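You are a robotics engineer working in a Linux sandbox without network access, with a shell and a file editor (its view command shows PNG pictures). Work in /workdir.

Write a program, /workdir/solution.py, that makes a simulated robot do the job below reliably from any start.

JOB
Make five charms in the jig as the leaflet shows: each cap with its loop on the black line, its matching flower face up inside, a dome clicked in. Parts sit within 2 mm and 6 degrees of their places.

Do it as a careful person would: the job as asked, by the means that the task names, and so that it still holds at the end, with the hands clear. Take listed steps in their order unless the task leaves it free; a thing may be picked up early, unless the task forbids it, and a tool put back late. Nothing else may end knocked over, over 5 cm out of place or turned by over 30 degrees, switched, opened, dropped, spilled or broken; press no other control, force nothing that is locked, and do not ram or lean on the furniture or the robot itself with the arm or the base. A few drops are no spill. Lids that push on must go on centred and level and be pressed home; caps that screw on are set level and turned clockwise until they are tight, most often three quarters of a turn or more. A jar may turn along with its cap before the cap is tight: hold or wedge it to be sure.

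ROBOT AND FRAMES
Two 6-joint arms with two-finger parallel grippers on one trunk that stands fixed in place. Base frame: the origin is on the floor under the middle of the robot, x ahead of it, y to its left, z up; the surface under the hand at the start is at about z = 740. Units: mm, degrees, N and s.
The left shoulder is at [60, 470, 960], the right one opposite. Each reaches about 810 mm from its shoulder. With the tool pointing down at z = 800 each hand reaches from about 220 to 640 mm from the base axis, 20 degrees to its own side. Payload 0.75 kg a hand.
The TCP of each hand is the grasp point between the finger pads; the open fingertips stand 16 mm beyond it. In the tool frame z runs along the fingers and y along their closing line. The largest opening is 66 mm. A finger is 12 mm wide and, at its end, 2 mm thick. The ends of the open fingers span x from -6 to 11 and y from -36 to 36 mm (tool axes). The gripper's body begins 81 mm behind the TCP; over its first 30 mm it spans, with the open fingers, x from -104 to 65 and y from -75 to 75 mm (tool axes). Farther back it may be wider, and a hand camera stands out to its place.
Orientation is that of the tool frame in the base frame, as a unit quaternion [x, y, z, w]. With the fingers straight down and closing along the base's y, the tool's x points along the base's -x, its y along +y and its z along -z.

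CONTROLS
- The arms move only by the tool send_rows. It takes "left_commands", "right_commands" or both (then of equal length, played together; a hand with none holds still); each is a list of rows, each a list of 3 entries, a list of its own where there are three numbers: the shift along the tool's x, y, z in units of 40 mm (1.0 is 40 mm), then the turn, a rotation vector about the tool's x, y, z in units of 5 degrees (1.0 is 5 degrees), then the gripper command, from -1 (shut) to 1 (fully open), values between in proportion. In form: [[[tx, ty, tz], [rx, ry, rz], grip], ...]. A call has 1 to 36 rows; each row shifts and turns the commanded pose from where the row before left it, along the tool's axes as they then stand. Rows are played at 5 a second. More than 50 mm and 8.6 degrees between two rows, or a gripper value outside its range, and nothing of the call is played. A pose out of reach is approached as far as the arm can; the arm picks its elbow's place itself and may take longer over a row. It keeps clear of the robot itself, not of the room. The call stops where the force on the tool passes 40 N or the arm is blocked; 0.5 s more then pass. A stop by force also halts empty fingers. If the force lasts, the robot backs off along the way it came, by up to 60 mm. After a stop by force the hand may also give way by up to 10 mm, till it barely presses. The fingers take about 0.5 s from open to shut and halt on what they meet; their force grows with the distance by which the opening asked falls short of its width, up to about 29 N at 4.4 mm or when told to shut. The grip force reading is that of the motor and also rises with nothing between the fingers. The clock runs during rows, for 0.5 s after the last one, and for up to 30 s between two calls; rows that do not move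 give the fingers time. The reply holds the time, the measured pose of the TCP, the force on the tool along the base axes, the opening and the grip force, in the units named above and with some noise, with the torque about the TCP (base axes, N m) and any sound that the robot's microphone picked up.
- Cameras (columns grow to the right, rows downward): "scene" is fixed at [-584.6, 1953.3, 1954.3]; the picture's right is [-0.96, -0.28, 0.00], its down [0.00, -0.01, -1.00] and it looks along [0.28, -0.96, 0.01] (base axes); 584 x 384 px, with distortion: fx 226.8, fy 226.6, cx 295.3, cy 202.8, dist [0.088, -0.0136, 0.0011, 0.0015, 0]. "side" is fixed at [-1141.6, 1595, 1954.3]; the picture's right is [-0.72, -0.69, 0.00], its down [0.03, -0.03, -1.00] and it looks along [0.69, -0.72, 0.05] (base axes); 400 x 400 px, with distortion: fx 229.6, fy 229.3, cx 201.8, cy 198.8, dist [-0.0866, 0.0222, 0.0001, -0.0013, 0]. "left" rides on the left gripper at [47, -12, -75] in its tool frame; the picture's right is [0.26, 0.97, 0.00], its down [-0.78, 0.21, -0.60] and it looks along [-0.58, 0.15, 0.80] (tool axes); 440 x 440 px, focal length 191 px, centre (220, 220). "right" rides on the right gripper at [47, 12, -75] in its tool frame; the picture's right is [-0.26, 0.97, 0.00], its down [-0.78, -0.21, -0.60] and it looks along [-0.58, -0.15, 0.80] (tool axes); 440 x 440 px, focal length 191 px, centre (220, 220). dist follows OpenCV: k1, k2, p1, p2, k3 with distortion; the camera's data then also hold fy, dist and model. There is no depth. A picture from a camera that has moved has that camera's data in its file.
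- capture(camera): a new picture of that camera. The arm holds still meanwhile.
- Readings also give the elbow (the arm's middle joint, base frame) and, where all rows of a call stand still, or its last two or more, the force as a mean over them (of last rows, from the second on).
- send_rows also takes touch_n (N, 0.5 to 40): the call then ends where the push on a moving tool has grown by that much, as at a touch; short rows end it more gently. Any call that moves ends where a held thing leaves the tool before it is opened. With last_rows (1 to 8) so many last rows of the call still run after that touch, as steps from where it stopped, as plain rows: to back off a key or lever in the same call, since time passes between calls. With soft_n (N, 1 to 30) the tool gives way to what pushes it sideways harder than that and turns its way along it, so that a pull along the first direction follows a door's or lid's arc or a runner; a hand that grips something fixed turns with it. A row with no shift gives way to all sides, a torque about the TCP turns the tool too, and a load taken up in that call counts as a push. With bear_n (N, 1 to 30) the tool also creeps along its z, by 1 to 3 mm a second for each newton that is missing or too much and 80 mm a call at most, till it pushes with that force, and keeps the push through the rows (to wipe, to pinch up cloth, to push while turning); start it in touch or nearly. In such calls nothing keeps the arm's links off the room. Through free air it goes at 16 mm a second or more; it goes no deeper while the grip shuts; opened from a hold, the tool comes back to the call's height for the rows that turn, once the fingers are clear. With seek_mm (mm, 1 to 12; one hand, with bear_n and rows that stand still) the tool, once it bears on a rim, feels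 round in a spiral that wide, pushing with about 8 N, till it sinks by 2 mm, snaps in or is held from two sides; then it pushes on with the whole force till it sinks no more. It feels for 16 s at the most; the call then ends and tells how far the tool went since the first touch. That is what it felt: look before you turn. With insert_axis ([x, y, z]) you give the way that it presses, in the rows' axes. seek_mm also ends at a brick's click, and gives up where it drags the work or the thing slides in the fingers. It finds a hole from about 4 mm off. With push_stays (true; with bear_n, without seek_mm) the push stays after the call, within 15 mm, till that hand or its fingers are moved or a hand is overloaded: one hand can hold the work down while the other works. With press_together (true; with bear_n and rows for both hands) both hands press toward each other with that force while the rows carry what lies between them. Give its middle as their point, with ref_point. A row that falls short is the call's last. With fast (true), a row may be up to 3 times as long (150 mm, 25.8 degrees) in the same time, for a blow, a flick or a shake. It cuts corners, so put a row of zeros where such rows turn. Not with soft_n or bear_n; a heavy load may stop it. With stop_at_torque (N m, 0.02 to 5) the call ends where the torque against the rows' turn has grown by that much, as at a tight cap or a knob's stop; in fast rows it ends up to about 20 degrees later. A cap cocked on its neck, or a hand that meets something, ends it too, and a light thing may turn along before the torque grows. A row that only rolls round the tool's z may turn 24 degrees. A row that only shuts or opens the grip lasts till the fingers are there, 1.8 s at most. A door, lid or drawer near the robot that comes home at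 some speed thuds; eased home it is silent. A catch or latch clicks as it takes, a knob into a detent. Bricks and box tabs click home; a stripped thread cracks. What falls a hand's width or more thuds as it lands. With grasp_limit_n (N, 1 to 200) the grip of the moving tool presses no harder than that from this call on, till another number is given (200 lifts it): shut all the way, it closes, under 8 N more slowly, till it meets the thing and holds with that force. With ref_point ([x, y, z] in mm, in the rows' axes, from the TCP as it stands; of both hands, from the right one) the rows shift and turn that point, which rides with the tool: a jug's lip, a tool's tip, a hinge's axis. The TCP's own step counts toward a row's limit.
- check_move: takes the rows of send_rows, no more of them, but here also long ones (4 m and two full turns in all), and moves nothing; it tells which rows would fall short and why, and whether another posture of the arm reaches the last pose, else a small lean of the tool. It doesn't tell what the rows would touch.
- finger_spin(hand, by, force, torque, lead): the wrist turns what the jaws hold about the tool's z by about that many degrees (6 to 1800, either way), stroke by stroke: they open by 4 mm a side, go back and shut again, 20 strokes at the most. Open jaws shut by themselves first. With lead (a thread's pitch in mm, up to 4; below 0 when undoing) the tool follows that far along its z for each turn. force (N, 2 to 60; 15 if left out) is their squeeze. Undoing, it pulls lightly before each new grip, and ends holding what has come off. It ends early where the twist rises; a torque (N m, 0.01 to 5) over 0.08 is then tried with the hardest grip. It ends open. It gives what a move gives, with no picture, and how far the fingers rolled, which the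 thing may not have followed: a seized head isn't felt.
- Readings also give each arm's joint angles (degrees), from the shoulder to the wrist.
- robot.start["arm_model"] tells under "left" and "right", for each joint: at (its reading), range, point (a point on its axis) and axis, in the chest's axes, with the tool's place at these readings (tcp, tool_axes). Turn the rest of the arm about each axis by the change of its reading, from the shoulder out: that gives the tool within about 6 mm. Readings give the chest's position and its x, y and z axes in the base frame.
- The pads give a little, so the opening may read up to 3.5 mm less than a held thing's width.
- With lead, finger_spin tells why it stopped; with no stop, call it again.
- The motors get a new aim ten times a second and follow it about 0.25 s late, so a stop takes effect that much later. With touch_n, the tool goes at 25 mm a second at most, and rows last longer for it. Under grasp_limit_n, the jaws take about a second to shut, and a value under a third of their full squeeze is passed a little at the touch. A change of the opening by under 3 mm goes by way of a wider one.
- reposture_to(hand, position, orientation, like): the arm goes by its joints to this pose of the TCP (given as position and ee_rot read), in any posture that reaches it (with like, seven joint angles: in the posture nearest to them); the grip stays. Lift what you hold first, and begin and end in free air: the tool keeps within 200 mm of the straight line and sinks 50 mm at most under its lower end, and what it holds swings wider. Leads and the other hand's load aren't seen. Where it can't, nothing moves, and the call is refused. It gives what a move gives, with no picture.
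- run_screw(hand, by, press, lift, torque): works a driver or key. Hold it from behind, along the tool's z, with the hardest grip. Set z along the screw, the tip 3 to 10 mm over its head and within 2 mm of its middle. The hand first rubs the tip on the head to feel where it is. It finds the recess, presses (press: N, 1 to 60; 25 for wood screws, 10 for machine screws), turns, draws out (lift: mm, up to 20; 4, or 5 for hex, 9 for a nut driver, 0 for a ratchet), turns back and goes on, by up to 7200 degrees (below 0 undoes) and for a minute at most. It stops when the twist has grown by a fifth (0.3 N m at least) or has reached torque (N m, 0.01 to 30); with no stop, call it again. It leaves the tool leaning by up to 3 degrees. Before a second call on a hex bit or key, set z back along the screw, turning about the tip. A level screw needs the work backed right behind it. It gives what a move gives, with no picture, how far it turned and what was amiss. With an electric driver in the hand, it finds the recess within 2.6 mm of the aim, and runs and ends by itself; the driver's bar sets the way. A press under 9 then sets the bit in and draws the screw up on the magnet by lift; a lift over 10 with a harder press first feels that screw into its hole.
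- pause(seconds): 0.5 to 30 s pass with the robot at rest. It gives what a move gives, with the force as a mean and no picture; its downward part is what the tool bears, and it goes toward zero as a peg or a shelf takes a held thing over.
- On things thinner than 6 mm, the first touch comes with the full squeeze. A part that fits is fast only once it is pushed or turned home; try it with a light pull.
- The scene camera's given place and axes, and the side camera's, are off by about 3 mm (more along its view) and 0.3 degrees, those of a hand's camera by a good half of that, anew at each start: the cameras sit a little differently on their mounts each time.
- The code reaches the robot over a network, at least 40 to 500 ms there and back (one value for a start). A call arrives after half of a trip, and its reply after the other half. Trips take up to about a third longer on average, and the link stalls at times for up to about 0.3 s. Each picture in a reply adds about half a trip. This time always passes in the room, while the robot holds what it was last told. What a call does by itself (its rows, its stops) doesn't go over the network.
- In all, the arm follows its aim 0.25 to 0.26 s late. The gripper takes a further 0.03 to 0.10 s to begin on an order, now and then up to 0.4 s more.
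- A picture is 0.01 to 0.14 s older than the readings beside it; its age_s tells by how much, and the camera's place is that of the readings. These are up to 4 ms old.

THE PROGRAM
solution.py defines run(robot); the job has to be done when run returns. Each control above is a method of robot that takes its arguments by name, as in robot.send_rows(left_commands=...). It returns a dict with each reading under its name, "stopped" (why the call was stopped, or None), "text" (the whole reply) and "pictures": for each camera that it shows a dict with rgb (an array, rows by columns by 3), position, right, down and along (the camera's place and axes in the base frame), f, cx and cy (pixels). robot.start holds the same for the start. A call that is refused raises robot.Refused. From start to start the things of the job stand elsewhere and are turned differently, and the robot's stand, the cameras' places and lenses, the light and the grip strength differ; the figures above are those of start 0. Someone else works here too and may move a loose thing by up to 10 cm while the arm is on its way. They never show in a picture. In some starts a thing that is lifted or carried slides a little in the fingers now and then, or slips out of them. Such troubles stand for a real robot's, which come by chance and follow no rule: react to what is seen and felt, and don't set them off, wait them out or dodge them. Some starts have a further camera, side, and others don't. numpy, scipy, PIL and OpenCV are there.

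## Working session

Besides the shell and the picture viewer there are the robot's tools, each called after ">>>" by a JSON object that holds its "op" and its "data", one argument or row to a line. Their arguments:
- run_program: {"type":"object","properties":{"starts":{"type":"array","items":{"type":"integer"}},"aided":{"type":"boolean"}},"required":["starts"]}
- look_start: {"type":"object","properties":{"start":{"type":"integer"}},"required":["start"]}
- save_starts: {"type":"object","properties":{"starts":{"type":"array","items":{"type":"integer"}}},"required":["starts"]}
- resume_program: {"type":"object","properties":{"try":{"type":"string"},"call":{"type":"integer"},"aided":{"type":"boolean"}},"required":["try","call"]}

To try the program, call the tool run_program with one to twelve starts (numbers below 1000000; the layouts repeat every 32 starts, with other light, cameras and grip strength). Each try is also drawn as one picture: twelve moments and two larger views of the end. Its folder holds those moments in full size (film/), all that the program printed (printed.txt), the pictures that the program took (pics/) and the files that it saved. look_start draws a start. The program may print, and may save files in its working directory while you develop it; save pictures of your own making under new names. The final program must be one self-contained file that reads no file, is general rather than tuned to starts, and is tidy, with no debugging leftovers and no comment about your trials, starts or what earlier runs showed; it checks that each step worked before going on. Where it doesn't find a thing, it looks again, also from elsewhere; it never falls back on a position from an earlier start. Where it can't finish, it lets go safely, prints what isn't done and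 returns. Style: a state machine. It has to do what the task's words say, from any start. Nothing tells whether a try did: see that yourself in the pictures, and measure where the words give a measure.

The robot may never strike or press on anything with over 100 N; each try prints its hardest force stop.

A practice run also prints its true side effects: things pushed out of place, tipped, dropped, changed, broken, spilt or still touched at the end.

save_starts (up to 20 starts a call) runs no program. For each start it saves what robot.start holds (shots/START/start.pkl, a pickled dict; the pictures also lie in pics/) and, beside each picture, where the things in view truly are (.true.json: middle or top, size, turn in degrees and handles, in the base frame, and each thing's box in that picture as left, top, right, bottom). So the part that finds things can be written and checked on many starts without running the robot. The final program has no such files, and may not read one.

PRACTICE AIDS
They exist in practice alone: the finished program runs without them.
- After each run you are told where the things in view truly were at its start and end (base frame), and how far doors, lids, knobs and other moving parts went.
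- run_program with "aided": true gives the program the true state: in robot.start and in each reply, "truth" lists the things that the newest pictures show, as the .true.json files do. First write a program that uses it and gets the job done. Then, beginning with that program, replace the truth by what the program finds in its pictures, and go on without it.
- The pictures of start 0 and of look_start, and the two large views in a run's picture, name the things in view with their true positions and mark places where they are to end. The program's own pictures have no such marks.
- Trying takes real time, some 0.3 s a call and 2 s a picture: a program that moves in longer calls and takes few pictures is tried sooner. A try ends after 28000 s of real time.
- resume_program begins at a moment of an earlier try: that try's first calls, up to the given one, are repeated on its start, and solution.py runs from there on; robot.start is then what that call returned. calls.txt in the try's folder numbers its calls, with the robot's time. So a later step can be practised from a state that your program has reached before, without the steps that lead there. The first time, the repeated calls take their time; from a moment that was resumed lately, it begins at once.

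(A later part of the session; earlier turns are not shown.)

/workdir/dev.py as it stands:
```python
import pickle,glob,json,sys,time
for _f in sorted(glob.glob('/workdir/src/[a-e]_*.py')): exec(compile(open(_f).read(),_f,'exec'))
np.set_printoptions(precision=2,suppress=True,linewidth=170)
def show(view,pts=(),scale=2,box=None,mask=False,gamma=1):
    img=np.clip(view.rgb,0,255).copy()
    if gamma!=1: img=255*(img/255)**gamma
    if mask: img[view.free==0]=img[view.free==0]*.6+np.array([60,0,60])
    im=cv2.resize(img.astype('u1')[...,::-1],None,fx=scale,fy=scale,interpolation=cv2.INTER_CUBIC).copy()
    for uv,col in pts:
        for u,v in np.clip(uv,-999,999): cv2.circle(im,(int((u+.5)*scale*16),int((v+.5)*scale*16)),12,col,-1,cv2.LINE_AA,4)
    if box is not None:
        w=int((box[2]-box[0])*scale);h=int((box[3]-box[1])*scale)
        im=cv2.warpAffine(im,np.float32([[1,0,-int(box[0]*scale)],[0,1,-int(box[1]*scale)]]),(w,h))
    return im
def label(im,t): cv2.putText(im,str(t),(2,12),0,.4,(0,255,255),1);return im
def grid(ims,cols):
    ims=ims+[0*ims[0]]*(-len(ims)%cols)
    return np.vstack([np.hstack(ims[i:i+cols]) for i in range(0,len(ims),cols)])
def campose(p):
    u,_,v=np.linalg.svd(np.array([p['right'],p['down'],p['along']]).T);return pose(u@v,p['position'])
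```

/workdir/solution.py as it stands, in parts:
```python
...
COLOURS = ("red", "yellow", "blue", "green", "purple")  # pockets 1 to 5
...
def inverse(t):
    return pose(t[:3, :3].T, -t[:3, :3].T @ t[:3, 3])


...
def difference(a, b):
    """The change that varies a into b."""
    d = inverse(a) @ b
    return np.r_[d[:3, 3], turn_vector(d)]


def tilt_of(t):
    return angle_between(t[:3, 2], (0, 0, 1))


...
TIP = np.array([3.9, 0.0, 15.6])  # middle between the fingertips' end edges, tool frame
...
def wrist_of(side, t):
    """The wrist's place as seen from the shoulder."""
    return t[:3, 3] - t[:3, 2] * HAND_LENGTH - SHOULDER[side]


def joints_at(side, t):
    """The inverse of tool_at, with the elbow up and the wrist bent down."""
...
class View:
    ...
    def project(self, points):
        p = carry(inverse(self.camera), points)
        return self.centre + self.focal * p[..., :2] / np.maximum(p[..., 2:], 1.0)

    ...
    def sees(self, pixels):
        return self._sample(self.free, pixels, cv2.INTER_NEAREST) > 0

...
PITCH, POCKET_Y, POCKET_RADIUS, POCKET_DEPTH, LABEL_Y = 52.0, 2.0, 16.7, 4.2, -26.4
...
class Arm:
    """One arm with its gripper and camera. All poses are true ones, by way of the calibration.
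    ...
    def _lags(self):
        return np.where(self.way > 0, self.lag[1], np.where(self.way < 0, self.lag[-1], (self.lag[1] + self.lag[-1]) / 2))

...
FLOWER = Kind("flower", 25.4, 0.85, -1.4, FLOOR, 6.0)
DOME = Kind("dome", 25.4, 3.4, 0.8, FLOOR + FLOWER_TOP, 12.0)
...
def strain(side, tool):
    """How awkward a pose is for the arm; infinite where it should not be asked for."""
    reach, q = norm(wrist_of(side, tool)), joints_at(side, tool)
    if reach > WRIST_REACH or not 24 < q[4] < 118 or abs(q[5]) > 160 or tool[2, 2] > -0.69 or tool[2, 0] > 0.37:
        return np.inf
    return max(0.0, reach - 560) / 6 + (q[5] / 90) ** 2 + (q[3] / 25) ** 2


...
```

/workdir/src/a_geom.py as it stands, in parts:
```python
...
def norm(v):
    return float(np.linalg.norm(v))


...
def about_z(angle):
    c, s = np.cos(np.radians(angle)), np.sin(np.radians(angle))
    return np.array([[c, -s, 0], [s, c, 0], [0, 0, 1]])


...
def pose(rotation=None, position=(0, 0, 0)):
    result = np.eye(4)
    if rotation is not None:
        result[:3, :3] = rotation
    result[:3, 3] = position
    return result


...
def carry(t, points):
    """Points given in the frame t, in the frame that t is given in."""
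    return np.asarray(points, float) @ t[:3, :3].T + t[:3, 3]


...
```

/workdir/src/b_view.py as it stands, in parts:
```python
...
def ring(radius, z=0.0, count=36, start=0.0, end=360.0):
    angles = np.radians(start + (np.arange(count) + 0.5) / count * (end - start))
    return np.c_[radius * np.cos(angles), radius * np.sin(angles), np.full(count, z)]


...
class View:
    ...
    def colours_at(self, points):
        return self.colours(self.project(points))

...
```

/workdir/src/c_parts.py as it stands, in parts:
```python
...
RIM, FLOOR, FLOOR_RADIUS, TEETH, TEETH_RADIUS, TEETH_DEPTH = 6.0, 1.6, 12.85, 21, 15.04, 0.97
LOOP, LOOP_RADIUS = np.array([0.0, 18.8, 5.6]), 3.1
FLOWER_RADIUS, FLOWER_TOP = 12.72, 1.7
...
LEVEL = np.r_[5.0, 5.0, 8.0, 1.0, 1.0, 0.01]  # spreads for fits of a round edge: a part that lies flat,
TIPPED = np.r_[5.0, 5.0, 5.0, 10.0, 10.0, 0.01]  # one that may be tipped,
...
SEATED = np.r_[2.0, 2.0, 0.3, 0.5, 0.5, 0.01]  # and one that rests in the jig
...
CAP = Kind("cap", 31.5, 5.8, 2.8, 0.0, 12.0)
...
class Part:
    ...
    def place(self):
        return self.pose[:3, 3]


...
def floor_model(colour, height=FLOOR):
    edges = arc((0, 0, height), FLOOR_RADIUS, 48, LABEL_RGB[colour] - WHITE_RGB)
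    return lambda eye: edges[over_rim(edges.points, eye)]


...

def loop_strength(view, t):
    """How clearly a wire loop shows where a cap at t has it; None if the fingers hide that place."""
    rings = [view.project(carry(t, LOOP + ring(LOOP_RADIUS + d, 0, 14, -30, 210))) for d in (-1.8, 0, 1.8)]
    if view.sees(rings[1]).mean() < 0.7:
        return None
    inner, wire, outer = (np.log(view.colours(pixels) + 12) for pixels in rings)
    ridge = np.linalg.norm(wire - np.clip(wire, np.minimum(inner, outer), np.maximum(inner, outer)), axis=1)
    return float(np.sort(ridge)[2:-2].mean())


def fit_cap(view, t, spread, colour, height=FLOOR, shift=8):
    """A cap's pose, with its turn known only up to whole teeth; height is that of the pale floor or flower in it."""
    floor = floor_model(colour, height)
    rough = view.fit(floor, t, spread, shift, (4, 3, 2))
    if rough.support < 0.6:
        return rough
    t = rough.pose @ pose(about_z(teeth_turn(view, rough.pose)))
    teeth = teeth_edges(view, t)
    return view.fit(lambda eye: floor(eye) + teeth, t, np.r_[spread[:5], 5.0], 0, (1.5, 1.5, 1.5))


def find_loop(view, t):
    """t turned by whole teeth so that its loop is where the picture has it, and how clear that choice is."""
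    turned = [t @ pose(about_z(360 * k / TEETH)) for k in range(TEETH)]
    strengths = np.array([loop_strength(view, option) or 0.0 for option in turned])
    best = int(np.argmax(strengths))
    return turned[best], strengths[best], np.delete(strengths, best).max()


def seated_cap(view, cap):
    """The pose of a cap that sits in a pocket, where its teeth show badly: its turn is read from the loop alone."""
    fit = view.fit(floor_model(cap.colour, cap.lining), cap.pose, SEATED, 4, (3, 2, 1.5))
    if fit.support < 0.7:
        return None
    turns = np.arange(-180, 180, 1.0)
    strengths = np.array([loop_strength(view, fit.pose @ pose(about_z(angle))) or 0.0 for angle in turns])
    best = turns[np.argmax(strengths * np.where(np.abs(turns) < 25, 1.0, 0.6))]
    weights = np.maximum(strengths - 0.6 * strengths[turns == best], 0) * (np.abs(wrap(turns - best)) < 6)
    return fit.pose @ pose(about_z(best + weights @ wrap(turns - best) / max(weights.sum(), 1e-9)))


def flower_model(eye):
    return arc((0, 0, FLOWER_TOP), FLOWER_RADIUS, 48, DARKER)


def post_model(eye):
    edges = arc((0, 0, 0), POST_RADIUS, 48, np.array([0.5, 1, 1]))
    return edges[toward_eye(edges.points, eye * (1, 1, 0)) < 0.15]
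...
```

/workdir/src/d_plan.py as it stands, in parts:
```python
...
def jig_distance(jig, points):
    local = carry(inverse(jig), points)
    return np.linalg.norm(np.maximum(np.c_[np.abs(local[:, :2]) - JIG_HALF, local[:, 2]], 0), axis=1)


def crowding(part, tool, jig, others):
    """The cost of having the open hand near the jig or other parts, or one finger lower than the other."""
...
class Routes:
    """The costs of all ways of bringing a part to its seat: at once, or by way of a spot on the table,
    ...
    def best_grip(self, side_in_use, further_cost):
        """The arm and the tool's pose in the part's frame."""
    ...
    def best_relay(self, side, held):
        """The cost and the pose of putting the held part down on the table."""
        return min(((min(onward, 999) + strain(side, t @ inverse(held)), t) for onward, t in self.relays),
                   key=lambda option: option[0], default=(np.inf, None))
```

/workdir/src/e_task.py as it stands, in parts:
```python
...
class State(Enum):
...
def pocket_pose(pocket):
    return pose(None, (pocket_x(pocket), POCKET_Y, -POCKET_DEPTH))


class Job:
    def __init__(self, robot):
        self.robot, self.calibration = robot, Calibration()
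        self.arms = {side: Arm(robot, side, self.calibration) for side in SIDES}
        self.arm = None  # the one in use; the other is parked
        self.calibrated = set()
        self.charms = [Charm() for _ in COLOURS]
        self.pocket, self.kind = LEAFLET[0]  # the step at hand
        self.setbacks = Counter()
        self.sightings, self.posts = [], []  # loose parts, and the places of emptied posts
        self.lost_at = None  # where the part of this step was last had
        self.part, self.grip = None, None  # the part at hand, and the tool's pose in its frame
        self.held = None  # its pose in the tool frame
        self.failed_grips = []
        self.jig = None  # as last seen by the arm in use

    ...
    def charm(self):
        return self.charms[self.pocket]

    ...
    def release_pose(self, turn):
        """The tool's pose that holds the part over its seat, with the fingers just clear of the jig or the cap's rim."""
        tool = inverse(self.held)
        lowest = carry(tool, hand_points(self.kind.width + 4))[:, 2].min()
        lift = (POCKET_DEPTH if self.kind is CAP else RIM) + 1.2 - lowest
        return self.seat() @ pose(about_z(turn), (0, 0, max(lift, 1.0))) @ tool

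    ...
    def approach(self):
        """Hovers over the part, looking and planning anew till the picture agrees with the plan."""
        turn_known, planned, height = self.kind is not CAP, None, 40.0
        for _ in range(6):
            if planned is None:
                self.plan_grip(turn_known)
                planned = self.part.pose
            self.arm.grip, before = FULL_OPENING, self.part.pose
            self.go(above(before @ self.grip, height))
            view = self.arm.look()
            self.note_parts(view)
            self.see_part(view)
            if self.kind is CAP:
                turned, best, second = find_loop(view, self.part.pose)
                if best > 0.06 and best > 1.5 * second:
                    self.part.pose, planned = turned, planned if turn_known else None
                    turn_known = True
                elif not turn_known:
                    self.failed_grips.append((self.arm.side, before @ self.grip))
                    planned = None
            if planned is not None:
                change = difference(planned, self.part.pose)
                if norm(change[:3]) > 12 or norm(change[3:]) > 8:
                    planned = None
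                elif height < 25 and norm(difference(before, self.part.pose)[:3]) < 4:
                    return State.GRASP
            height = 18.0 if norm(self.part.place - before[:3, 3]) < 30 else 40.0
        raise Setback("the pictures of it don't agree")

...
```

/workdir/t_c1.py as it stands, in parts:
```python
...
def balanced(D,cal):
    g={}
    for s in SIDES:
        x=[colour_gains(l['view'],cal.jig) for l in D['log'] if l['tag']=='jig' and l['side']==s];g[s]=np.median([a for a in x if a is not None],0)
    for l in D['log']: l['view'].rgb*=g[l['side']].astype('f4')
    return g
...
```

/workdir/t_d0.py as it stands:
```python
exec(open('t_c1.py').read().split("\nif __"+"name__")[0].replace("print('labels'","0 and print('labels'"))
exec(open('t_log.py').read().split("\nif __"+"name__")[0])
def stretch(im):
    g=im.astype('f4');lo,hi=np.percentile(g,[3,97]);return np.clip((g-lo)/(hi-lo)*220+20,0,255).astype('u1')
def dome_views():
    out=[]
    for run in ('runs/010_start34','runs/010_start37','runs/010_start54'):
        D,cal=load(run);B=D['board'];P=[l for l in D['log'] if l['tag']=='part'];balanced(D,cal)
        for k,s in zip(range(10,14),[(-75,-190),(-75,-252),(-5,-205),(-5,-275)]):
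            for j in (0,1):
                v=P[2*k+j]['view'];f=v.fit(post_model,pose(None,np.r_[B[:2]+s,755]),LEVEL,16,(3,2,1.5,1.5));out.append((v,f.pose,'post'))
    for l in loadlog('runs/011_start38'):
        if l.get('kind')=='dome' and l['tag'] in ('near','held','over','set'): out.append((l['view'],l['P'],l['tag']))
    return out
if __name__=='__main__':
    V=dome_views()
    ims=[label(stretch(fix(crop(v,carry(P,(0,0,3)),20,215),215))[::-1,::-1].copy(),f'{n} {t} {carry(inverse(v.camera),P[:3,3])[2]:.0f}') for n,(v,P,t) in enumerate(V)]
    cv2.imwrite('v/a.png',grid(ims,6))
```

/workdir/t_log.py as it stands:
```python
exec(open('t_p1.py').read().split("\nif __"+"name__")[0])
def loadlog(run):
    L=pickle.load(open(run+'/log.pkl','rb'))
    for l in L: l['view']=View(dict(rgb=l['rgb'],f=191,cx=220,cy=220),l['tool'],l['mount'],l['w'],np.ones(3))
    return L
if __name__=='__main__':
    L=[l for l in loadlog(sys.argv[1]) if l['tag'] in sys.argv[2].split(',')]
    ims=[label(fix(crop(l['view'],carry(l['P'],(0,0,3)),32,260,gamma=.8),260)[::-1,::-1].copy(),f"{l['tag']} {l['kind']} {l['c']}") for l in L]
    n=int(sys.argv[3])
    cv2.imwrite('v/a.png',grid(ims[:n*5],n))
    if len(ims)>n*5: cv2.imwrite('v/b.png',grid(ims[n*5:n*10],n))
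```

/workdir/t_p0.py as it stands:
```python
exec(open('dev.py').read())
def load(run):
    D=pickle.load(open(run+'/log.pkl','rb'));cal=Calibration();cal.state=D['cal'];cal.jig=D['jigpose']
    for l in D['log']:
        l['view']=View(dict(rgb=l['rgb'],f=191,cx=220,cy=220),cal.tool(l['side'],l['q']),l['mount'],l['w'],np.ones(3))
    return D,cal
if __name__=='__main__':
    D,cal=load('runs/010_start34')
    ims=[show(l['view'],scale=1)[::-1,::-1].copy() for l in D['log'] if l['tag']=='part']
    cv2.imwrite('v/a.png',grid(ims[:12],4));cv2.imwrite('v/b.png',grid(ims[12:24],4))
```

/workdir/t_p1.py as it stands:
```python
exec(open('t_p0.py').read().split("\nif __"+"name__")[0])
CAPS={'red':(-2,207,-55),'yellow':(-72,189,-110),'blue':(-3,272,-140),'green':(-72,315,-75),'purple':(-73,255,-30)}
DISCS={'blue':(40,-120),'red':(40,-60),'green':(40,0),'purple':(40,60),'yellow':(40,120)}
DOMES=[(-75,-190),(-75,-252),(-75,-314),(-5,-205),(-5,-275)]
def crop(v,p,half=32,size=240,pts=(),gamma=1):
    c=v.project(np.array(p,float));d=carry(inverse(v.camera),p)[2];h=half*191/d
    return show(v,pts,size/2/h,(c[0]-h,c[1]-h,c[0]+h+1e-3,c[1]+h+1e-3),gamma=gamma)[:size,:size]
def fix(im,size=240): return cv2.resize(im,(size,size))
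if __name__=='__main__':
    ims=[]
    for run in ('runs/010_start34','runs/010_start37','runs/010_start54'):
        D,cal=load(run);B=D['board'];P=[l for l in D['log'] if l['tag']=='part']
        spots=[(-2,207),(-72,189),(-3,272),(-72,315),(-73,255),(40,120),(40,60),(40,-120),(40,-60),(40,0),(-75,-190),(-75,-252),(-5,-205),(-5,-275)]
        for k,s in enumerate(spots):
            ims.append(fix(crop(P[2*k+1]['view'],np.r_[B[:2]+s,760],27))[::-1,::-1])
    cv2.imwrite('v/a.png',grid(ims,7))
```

View /workdir/v/a.png

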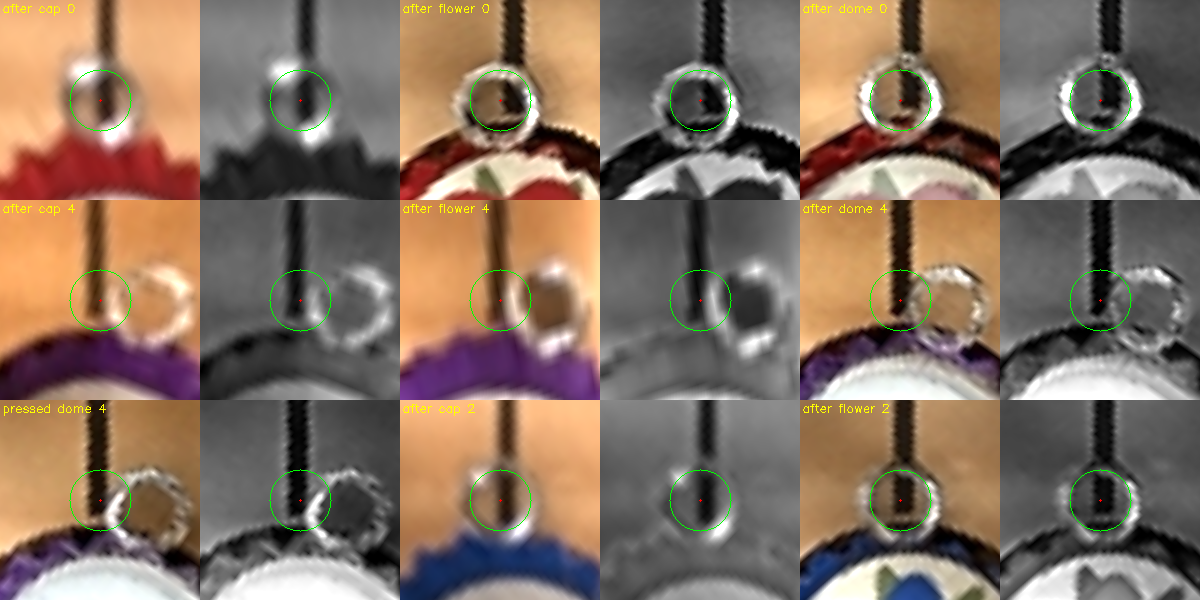

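```bash
cd /workdir && cat > t_e4.py <<'EOF'
exec(open('t_d0.py').read().split("\nif __"+"name__")[0])
def rings(view,t,angles,R,d):
    turns=np.array([about_z(a) for a in angles])
    return [view.colours_at(carry(t,(LOOP+ring(R+k*d,0,16,-30,210))@turns.transpose(0,2,1))) for k in (-1,0,1)]
def m_old(v,t,A):
    i,w,o=[np.log(x+12) for x in rings(v,t,A,3.1,1.8)];r=np.linalg.norm(w-np.clip(w,np.minimum(i,o),np.maximum(i,o)),axis=-1);return np.sort(r,1)[:,2:-2].mean(1)
def mk(R,d,clip,dark,q):
    def m(v,t,A):
        i,w,o=[np.log(x+12) for x in rings(v,t,A,R,d)];r=np.maximum((w-np.maximum(i,o)).max(-1),dark*(np.minimum(i,o)-w).max(-1));return np.sort(np.clip(r,0,clip),1)[:,:q].mean(1)
    return m
def grey(v,t,A):
    wood=np.median(v.colours_at(carry(t,ring(26,4.2,12,50,130))),0)
    i,w,o=[np.clip(x[...,2]/wood[2]-x[...,0]/wood[0],0,.35) for x in rings(v,t,A,3.4,2.2)];return (w-.5*o).mean(1)
data=[]
for run in ('runs/010_start34','runs/010_start37','runs/010_start54'):
    D,cal=load(run);B=D['board'];P=[l for l in D['log'] if l['tag']=='part'];balanced(D,cal)
    for k,(n,(x,y,yaw)) in enumerate(CAPS.items()):
        for j in (0,1):
            v=P[2*k+j]['view'];f=fit_cap(v,pose(about_z(yaw),np.r_[B[:2]+(x,y),755]),LEVEL,k,shift=16)
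            if loop_strength(v,f.pose) is not None: data.append(('post',v,f.pose))
pk=[]
for l in loadlog('runs/011_start38'):
    v=l['view']
    if l['tag'] in ('at','held','over','set') and l['kind']=='cap':
        f=fit_cap(v,l['P'],TIPPED,l['c'],shift=4);data.append((l['tag'],v,f.pose@pose(about_z(-17.14*(l['c']==4 and l['tag'] in('over','set'))))))
    if l['tag'] in ('after','pressed'):
        fit=v.fit(floor_model(l['c'],FLOOR+FLOWER_TOP*(l['kind']!='cap' and l['c']!=4)),l['P'],SEATED,4,(3,2,1.5))
        if fit.support>.7: pk.append((v,fit.pose))
A=np.arange(21)*360/21
for name,m in [('old',m_old)]+[(str(a),mk(*a)) for a in [(3.4,1.8,.25,0,16),(3.4,1.8,.25,1,16),(3.4,1.8,.25,.5,12),(3.4,1.8,.15,.5,16),(3.2,1.8,.15,1,16),(3.2,1.8,.25,1,11),(3.4,2.2,.25,1,11),(3.4,2.2,.25,.3,13)]]:
    S=np.array([m(v,t,A) for _,v,t in data]);r=S[:,0]/S[:,1:].max(1);post=np.array([d[0]=='post' for d in data])
    print(name,'post',np.sort(r[post])[:5],'min',S[post,0].min().round(3),'hand',np.sort(r[~post])[:4])
    F=np.arange(-30,30,.5);print('    pocket',[F[m(v,t,F).argmax()].item() for v,t in pk])
F=np.arange(-180,180,.5);print('grey',[(F[s.argmax()].item(),round(float(s.max()),2),round(float(s[np.abs(F-F[s.argmax()])>14].max()),2)) for v,t in pk for s in [grey(v,t,F)]])
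EOF
python3 t_e4.py
```

```text
old post [1.71 4.04 4.98 5.09 6.73] min 0.09 hand [0.78 1.1  1.97 2.1 ]
    pocket [6.5, 4.5, -2.0, -16.5, -7.0, -8.0, -14.5, 7.0, -9.0]
(3.4, 1.8, 0.25, 0, 16) post [0.53 0.78 1.82 2.23 3.87] min 0.005 hand [0.66 0.68 0.9  1.27]
    pocket [2.0, 1.5, 1.5, -15.0, -13.0, -14.0, -15.0, 2.0, 1.5]
(3.4, 1.8, 0.25, 1, 16) post [3.09 3.71 3.73 4.41 4.59] min 0.125 hand [1.61 1.63 1.73 1.75]
    pocket [6.5, 1.0, 1.5, -15.0, -9.5, -14.0, -13.5, 0.0, 1.5]
(3.4, 1.8, 0.25, 0.5, 12) post [ 6.25  7.5  10.56 11.13 11.2 ] min 0.05 hand [2.15 2.24 2.4  2.49]
    pocket [7.0, 0.5, 1.5, -15.0, -10.0, -14.0, -13.0, 0.0, 1.5]
(3.4, 1.8, 0.15, 0.5, 16) post [3.39 3.42 3.43 3.81 3.86] min 0.072 hand [1.28 1.52 1.85 1.91]
    pocket [6.5, 1.0, 1.5, -15.0, -10.0, -14.0, -15.5, 0.0, 1.5]
(3.2, 1.8, 0.15, 1, 16) post [1.44 2.32 2.56 2.69 2.94] min 0.075 hand [1.15 1.16 1.24 1.31]
    pocket [6.0, 3.5, 1.5, -15.0, -9.5, -13.5, -15.0, 5.5, 1.0]
(3.2, 1.8, 0.25, 1, 11) post [ 2.08  4.02  7.75 11.   11.48] min 0.064 hand [1.37 1.6  1.77 1.84]
    pocket [6.0, 3.5, 1.5, -14.5, -9.5, -13.5, -15.0, 5.5, 1.0]
(3.4, 2.2, 0.25, 1, 11) post [1.85 3.7  5.87 7.8  8.48] min 0.092 hand [1.26 1.7  1.94 2.26]
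    pocket [6.0, 3.5, 0.5, -15.0, -10.0, -14.0, -15.5, 0.0, 2.0]
(3.4, 2.2, 0.25, 0.3, 13) post [3.2  4.62 5.43 7.62 8.56] min 0.041 hand [1.18 1.64 1.87 2.3 ]
    pocket [8.5, 0.5, 0.5, -15.0, -9.5, -14.0, -15.5, 6.5, 2.0]
grey [(1.0, 0.17, 0.09), (2.0, 0.33, 0.21), (0.5, 0.31, 0.22), (-16.0, 0.32, 0.18), (-14.0, 0.27, 0.2), (-15.0, 0.32, 0.2), (-15.5, 0.32, 0.2), (1.5, 0.21, 0.06), (2.0, 0.28, 0.15)]
```

```bash
cd /workdir && python3 - <<'EOF'
s=open('src/c_parts.py').read()
s=s.replace("LOOP, LOOP_RADIUS = np.array([0.0, 18.8, 5.6]), 3.1","LOOP, LOOP_RADIUS = np.array([0.0, 18.8, 5.6]), 3.4")
a=s.index('def loop_strength');b=s.index('def fit_cap')
s=s[:a]+'''def loop_colours(view, t, turns):
    """The colours inside, on and outside the loop's wire, for the cap at t turned by each of these angles."""
    axes = np.array([about_z(angle).T for angle in turns])
    pixels = [view.project(carry(t, (LOOP + ring(LOOP_RADIUS + d, 0, 16, -30, 210)) @ axes)) for d in (-1.8, 0, 1.8)]
    return [view.colours(at) for at in pixels], view.sees(pixels[1]).mean(1) > 0.7


def loop_strengths(view, t, turns):
    """How clearly a wire loop shows at each of these turns; nothing where the fingers hide that place."""
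    colours, seen = loop_colours(view, t, turns)
    inner, wire, outer = np.log(np.array(colours) + 12)
    ridge = np.maximum(wire - np.maximum(inner, outer), 0.5 * (np.minimum(inner, outer) - wire)).max(-1)
    return seen * np.sort(np.clip(ridge, 0, 0.25), 1)[:, :12].mean(1)


'''+s[b:]
a=s.index('def find_loop');b=s.index('def flower_model')
s=s[:a]+'''def find_loop(view, t):
    """t turned by whole teeth so that its loop is where the picture has it; None if that isn't clear."""
    turns = np.arange(TEETH) * 360 / TEETH
    strengths = loop_strengths(view, t, turns)
    second, best = np.sort(strengths)[-2:]
    return t @ pose(about_z(turns[np.argmax(strengths)])) if best > max(0.03, 1.6 * second) else None


def seated_cap(view, cap):
    """The pose of a cap in a pocket. Its teeth show badly there, so its turn is read from the grey loop on the wood."""
    fit = view.fit(floor_model(cap.colour, cap.lining), cap.pose, SEATED, 4, (3, 2, 1.5))
    if fit.support < 0.7:
        return None
    turns = np.arange(-180, 180, 2.0)
    rough = turns[np.argmax(loop_strengths(view, fit.pose, turns) * np.where(np.abs(turns) < 25, 1.0, 0.5))]
    turns = rough + np.arange(-14, 14.1, 0.5)
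    (inner, wire, outer), _ = loop_colours(view, fit.pose, turns)
    wood = np.median(view.colours_at(carry(fit.pose, ring(26, POCKET_DEPTH, 12, 50, 130))), 0)
    grey_wire, grey_outer = (np.clip((rgb / wood) @ (-1, 0, 1), 0, 0.35) for rgb in (wire, outer))
    bright = np.clip(np.log((wire + 12) / (np.maximum(inner, outer) + 12)).max(-1), 0, 0.25)
    merit = (grey_wire - 0.5 * grey_outer + bright).mean(1)
    weights = np.maximum(merit - 0.85 * merit.max(), 0) + 1e-9
    return fit.pose @ pose(about_z(np.average(turns, weights=weights)))


'''+s[b:]
open('src/c_parts.py','w').write(s)
s=open('src/e_task.py').read()
s=s.replace('''                turned, best, second = find_loop(view, self.part.pose)
                if best > 0.06 and best > 1.5 * second:
''','''                if (turned := find_loop(view, self.part.pose)) is not None:
''').replace('''        if self.kind is CAP:
            turned, best, second = find_loop(view, firm)
            if best > 0.06 and best > 1.5 * second:
                firm = turned
''','''        if self.kind is CAP and (turned := find_loop(view, firm)) is not None:
            firm = turned
''')
s=s.replace('''        self.held = None  # its pose in the tool frame
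''','''        self.held = None  # its pose in the tool frame
        self.turn = 0.0  # how a round part is to be turned in its seat
''')
open('src/e_task.py','w').write(s)
EOF
cat > t_e0.py <<'EOF'
exec(open('t_log.py').read().split("\nif __"+"name__")[0])
for l in loadlog('runs/011_start38'):
    if l['tag'] in ('after','pressed'):
        cap=Part(CAP,l['c'],l['P'],1,4.2,FLOOR+FLOWER_TOP*(l['kind']!='cap' and l['c']!=4));t0=time.time();T=seated_cap(l['view'],cap)
        print(l['tag'],l['kind'],l['c'],None if T is None else difference(l['P'],T))
EOF
python3 t_e0.py
cat > spy.py <<'EOF'


# ---- development log
import pickle,time as _time,traceback as _tb
np.set_printoptions(precision=2,suppress=True,linewidth=170)
SPY=[];TAG=[''];JOB=[None];NOW=[0.0]
_read0,_look0,_init0=Arm._read,Arm.look,Job.__init__
def _read1(a,r):
    _read0(a,r);s=a.side;NOW[0]=r['time']
    if hasattr(a,'aim'): SPY.append(dict(what='rows',tag=TAG[0],side=s,t=r['time'],real=_time.time(),aim=a.aim.copy(),q=a.q,way=a.way.copy(),lags=a._lags(),tool=a.tool,f=np.array(r[s+'_ft_force']),tq=np.array(r[s+'_ft_torque']),w=a.opening,gf=r[s+'_grasp_force'],grip=a.grip,stopped=r['stopped'],text='\n'.join(l for l in r['text'].splitlines() if not l.startswith(('left_','right_','time','chest','head pan','right joints','left joints')))))
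def _look1(a):
    v=_look0(a);j=JOB[0];p=j.part
    SPY.append(dict(what='look',tag=TAG[0],side=a.side,t=NOW[0],real=_time.time(),q=a.q,tool=v.tool,w=a.opening,rgb=cv2.imencode('.png',(v.rgb/a.gains).round().clip(0,255).astype('u1'))[1],gains=a.gains,mount=v.mount,jig=j.jig,cal=a.calibration.state.copy(),pocket=j.pocket,kind=j.kind.name,held=j.held,part=None if p is None else p.pose,footing=None if p is None else p.footing,cap=j.charm.cap));return v
def _init1(j,robot): JOB[0]=j;_init0(j,robot)
Arm._read,Arm.look,Job.__init__=_read1,_look1,_init1
def note(*a): SPY.append(dict(what='note',tag=TAG[0],t=NOW[0],text=' '.join(str(x) for x in a)))
_print=print
def print(*a): note('PRINT',*a);_print(f'[{NOW[0]:.0f}]',*a)
def _wrap(name):
    f=getattr(Job,name)
    def g(j):
        TAG[0]=name;note('>',name,COLOURS[j.pocket],j.kind.name);r=f(j)
        if name=='approach' and r is State.GRASP: T=j.part.pose@j.grip;note('  ',j.arm.side,'at',j.part.place.round(0),'foot',j.part.footing,'tilt',round(tilt_of(j.part.pose)),'lean',round(np.degrees(np.arcsin(-T[2,0]))),'reach',round(norm(wrist_of(j.arm.side,T))),'q',joints_at(j.arm.side,T).round(0))
        if name=='carry' and r is State.PLACE: T=j.release_pose(j.turn);note('   reach',round(norm(wrist_of(j.arm.side,T))),'q',joints_at(j.arm.side,T).round(0))
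        return r
    setattr(Job,name,g)
for _n in 'wake calibrate choose search approach grasp carry place set_down inspect press recover finish'.split(): _wrap(_n)
_held0=Job.see_held
def _held1(j,v):
    b=j.held;_held0(j,v);note('   held',difference(b,j.held),j.arm.opening)
Job.see_held=_held1
_settle0=Arm.settle
def _settle1(a,goal,tol,point=TIP,**k):
    n=len(SPY);e0=carry(a.tool,point)-carry(goal,point);r=_settle0(a,goal,tol,point,**k);note('   settle',r,len(SPY)-n,e0,carry(a.tool,point)-carry(goal,point));return r
Arm.settle=_settle1
_seated0=seated_cap
def seated_cap(v,cap):
    r=_seated0(v,cap);note('   seated',None if r is None else difference(JOB[0].jig@pocket_pose(cap.colour),r));return r
_run0=run
def run(robot):
    t0=_time.time()
    try: _run0(robot)
    except Exception: print(_tb.format_exc()[-1200:])
    finally:
        pickle.dump(SPY,open('spy.pkl','wb'));open('notes.txt','w').write('\n'.join(f"{l['t']:6.1f} {l['text']}" for l in SPY if l['what']=='note'))
        _print('sim',NOW[0],'real',round(_time.time()-t0),'calls',sum(l['what']=='rows' for l in SPY),'looks',sum(l['what']=='look' for l in SPY))
EOF
cat > build.sh <<'EOF'
#!/bin/bash
cat src/[a-e]_*.py "$@" > solution.py && python3 -c "import ast;ast.parse(open('solution.py').read())" && python3 -m pyflakes solution.py 2>/dev/null | head
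EOF
chmod +x build.sh; ./build.sh spy.py; grep -n "rng\|^import\|^from" solution.py | head
```

```text
after cap 0 [-0.09 -0.02 -0.04  0.    0.    0.83]
after flower 0 [-0.33  0.64 -0.09  0.04 -0.02  1.48]
after dome 0 [-0.38 -0.34 -0.06  0.02 -0.06  0.77]
pressed dome 0 None
after cap 4 [  0.08  -0.07  -0.09  -0.05   0.01 -15.51]
after flower 4 [  0.39  -0.13  -0.    -0.     0.01 -13.84]
after dome 4 [  0.11   0.45  -0.1    0.09  -0.04 -14.86]
pressed dome 4 [  0.66  -0.11  -0.1    0.07  -0.03 -14.79]
after cap 2 [-0.21  0.21 -0.04 -0.01 -0.01  0.97]
after flower 2 [ 0.31  0.15 -0.1   0.06 -0.06  1.15]
7:import itertools
8:from collections import Counter
9:from dataclasses import dataclass, replace
10:from enum import Enum, auto
12:import cv2
13:import numpy as np
1671:import pickle,time as _time,traceback as _tb
```

```bash
cd /workdir && wc -l src/* spy.py solution.py; grep -n "^def \|^class " solution.py | awk -F'[ (:]' '{print $3}' | sort | uniq -d; ls src; cat > t_r.py <<'EOF'
exec(open('dev.py').read())
L=pickle.load(open('layouts.pkl','rb'))
exec(open('t_p1.py').read().split("\nif __"+"name__")[0])
t0=time.time()
for s,(jc,yaw,tilt,B) in list(L.items())[:int(sys.argv[1])]:
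    J=pose(about_z(yaw),(jc[0],jc[1],769));B=np.array(B[:2]);out=''
    spots=[np.array([x,y,TABLE]) for x in (265,320) for y in (0,-50,50,-100,100)];spots=[p for p in spots if jig_distance(J,[p])[0]>70][:2]
    for kind in (CAP,FLOWER,DOME):
        for c,n in enumerate(COLOURS):
            G=J@pocket_pose(c)
            if kind is CAP: P=pose(about_z(CAPS[n][2]),np.r_[B+CAPS[n][:2],757])
            elif kind is FLOWER: P=pose(None,np.r_[B+DISCS[n],757])
            else: P=pose(None,np.r_[B+DOMES[2],757])
            p=Part(kind,c,P);R=Routes(p,G,spots if kind is not DOME else [])
            try: side,g=R.best_grip('left',lambda s,t:0 if kind is DOME else crowding(p,t,J,[]))
            except Setback: out+=' ------';continue
            T=P@g;d=min(strain(side,G@pose(about_z(a))@g) for a in ([0] if kind is CAP else HEADINGS));rel=d>14 and R.best_relay(side,inverse(g))[0]+8<d
            out+=f" {side[0].upper() if rel else side[0]}{round(np.degrees(np.arcsin(-T[2,0]))):2d}/{strain(side,T)+(0 if rel else d):2.0f}"
        out+='|'
    print(f'{s:2d}',out)
print(time.time()-t0)
EOF
python3 t_r.py 32
```

```text
   241 src/a_geom.py
   285 src/b_view.py
   295 src/c_parts.py
   187 src/d_arm.py
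   104 src/d_plan.py
   555 src/e_task.py
    46 spy.py
  1713 solution.py
  3426 total
run
seated_cap
a_geom.py
b_view.py
c_parts.py
d_arm.py
d_plan.py
e_task.py
 0  l18/ 6 l 6/ 1 l 0/ 0 l 0/ 0 l 0/ 1| r38/13 l24/ 4 r29/ 2 r34/ 9 l34/ 8| r38/13 r34/ 6 r29/ 3 r24/ 2 r12/ 3|
 1  l12/ 0 l18/ 3 l29/ 6 L 0/ 0 L 0/ 0| r38/ 9 l29/ 1 r24/ 0 r34/10 r42/22| r38/ 9 r34/ 4 r24/ 2 r12/ 0 r 0/ 2|
 2  L 6/ 0 L 0/ 0 L 0/ 0 l 0/ 5 l 0/ 1| r29/ 4 l29/ 4 r18/ 2 r34/10 l34/ 8| r 0/ 0 r 0/ 0 r 0/ 0 r12/ 0 r18/ 4|
 3  L24/ 3 L12/ 0 L12/ 0 L 0/ 0 l29/ 7| r12/ 3 r38/ 9 r 6/ 2 r24/ 2 r29/ 6| r 0/ 0 r 0/ 0 r 0/ 0 r 0/ 0 r12/ 2|
 4  l24/ 3 l18/ 1 l12/ 2 l12/ 1 l12/ 1| r34/ 3 l29/ 2 r24/ 0 r34/ 9 l34/ 8| r34/ 5 r24/ 2 r12/ 0 r 0/ 0 r 0/ 0|
 5  l24/ 6 l24/10 L18/ 0 L 0/ 0 L 0/ 1| r29/ 7 l42/16 r24/ 3 r38/11 r42/25| r 6/ 0 r 0/ 1 r 0/ 1 r 0/ 2 r 6/ 0|
 6  l29/11 l18/ 4 l12/ 0 l 6/ 0 l 0/ 1| r29/ 3 l29/ 1 r24/ 0 r34/10 l34/ 8| r29/ 3 r18/ 3 r12/ 0 r 6/ 0 r 0/ 0|
 7  l34/16 l24/ 2 l12/ 1 l 6/ 0 l 0/ 1| r42/18 l34/ 8 r29/ 4 r42/21 l42/18| r42/13 r34/ 6 r29/ 2 r18/ 1 r12/ 0|
 8  l18/10 l12/ 7 l 6/ 8 l12/ 3 l12/ 3| r29/ 4 l29/ 2 r24/ 0 r34/ 8 l34/ 8| r 0/ 0 r 0/ 0 r12/ 0 r24/ 3 r34/ 7|
 9  l18/ 3 l24/ 8 L 6/ 0 L 0/ 0 L 0/ 0| r29/ 4 l34/ 5 r12/ 2 r24/ 7 r38/10| r34/ 4 r24/ 2 r12/ 0 r 0/ 2 r 0/ 0|
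10  l12/ 2 l18/ 0 l18/ 1 L 0/ 0 L 0/ 0| r34/ 5 l29/ 2 r24/ 0 r34/ 9 l34/ 6| r34/ 7 r24/ 2 r12/ 0 r 0/ 0 r 0/ 0|
11  l18/ 3 l24/ 8 L 6/ 0 L 0/ 0 L 0/ 0| r29/ 4 l34/ 5 r12/ 2 r24/ 7 r38/10| r34/ 4 r24/ 2 r12/ 0 r 0/ 2 r 0/ 0|
12  L18/ 1 L 6/ 0 l24/11 l18/ 4 l 6/ 3| r34/11 l38/14 r29/ 6 r42/20 l42/19| r 6/ 0 r 0/ 1 r 0/ 0 r 0/ 0 r 0/ 0|
13  L12/ 2 L 0/ 1 L 6/ 0 l-18/ 8 l18/ 2| r24/ 2 l38/13 r12/ 2 r29/ 4 r38/10| r 0/ 0 r 0/ 0 r 0/ 1 r12/ 2 r29/ 3|
14  L12/ 2 L 0/ 1 L 6/ 0 l18/ 2 l18/ 2| r24/ 2 l29/ 7 r12/ 2 r29/ 4 r38/ 9| r 0/ 0 r 0/ 0 r 0/ 0 r12/ 2 r29/ 3|
15  L24/ 4 L12/ 0 L18/ 0 L 0/ 1 l34/ 7| r34/ 5 l42/16 r24/ 4 r38/11 r42/25| r 0/ 0 r 0/ 0 r 0/ 0 r12/ 0 r24/ 4|
16  L12/ 2 L 0/ 1 L 6/ 0 l-18/ 3 l 6/ 3| r24/ 2 l34/10 r12/ 2 r29/ 6 r38/10| r 0/ 0 r 0/ 0 r 0/ 0 r 0/ 0 r12/ 1|
17  l18/ 2 l18/ 3 L 0/ 0 L 0/ 0 L 0/ 0| r29/ 2 l29/ 1 r18/ 2 r34/ 9 l34/ 7| r29/ 3 r12/ 2 r 0/ 0 r 0/ 0 r 0/ 0|
18  l24/ 8 L 6/ 0 L12/ 0 L 0/ 0 L 0/ 0| r34/11 l38/12 r29/ 6 r42/19 L42/14| r 0/ 0 r 0/ 0 r 0/ 0 r 0/ 0 r 0/ 0|
19  L 6/ 0 L 0/ 0 l12/ 9 l 0/ 3 l 0/ 1| r24/ 6 l29/ 4 r24/ 0 r34/ 9 l34/ 8| r 6/ 0 r 6/ 1 r12/ 1 r18/ 3 r29/ 2|
20  L 6/ 0 L 0/ 0 L 0/ 0 l-12/ 4 l 0/ 3| r29/ 4 l34/ 6 r18/ 2 r34/ 9 l34/ 8| r 0/ 0 r 0/ 0 r 6/ 0 r18/ 2 r29/ 3|
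21  l 6/ 1 l 0/ 0 l 6/ 6 l24/11 L18/ 1| r29/ 3 l29/ 3 r18/ 2 r34/ 9 l34/11| r12/ 3 r12/ 0 r 6/ 0 r 0/ 1 r 0/ 0|
22  l 6/ 1 l 6/ 0 l18/ 4 L 6/ 0 L 6/ 0| r29/ 3 l24/ 5 r18/ 2 r34/ 9 l38/13| r18/ 2 r12/ 0 r 0/ 0 r 0/ 0 r 0/ 0|
23  L12/ 2 L 0/ 1 L 6/ 0 l-18/ 3 l 0/ 3| r24/ 2 l38/14 r12/ 2 r29/ 6 r38/10| r 0/ 0 r 0/ 0 r 0/ 0 r 6/ 0 r12/ 0|
24  L29/ 2 L12/ 0 l29/ 8 l24/ 2 l 0/ 8| r29/ 6 l42/20 r24/ 3 r38/10 r42/25| r12/ 3 r12/ 0 r 6/ 0 r 0/ 0 r 0/ 0|
25  l12/ 0 l18/ 4 L 0/ 0 L 0/ 0 L 0/ 0| r24/ 5 l29/ 1 r18/ 3 r34/ 9 r42/21| r 6/ 2 r 0/ 0 r 0/ 0 r 0/ 0 r 0/ 0|
26  L18/ 7 L12/ 0 L18/ 0 L 0/ 0 L 0/ 1| r34/ 5 l42/17 r24/ 4 r38/11 r42/25| r 0/ 0 r 0/ 0 r 0/ 0 r 6/ 0 r12/ 1|
27  l24/ 4 l24/ 6 L18/ 0 L 0/ 0 L 0/ 1| r29/ 6 l42/16 r24/ 4 r38/10 r42/24| r12/ 2 r 6/ 0 r 0/ 0 r 0/ 0 r 0/ 0|
28  L 6/ 0 L 0/ 0 l18/ 5 l 0/ 2 l 0/ 1| r29/ 4 l29/ 3 r24/ 0 r34/ 9 l34/ 8| r 6/ 0 r 6/ 0 r12/ 0 r12/ 2 r18/ 4|
29  l12/ 0 l18/ 3 l29/ 6 L 0/ 0 L 0/ 0| r38/ 9 l29/ 1 r24/ 0 r34/10 r42/22| r38/ 9 r34/ 4 r24/ 2 r12/ 0 r 0/ 2|
30  L 6/ 0 L 0/ 0 L 0/ 0 l-18/ 2 l 0/ 2| r24/ 6 l34/ 8 r24/ 0 r34/ 7 l34/ 8| r 6/ 0 r12/ 1 r18/ 4 r29/ 4 r34/ 7|
31  L24/ 4 L12/ 0 L18/ 0 L 0/ 0 l24/ 5| r34/ 5 l42/19 r24/ 4 r38/11 r42/25| r 0/ 0 r 0/ 0 r 0/ 0 r12/ 0 r24/ 3|
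69.53112936019897
```

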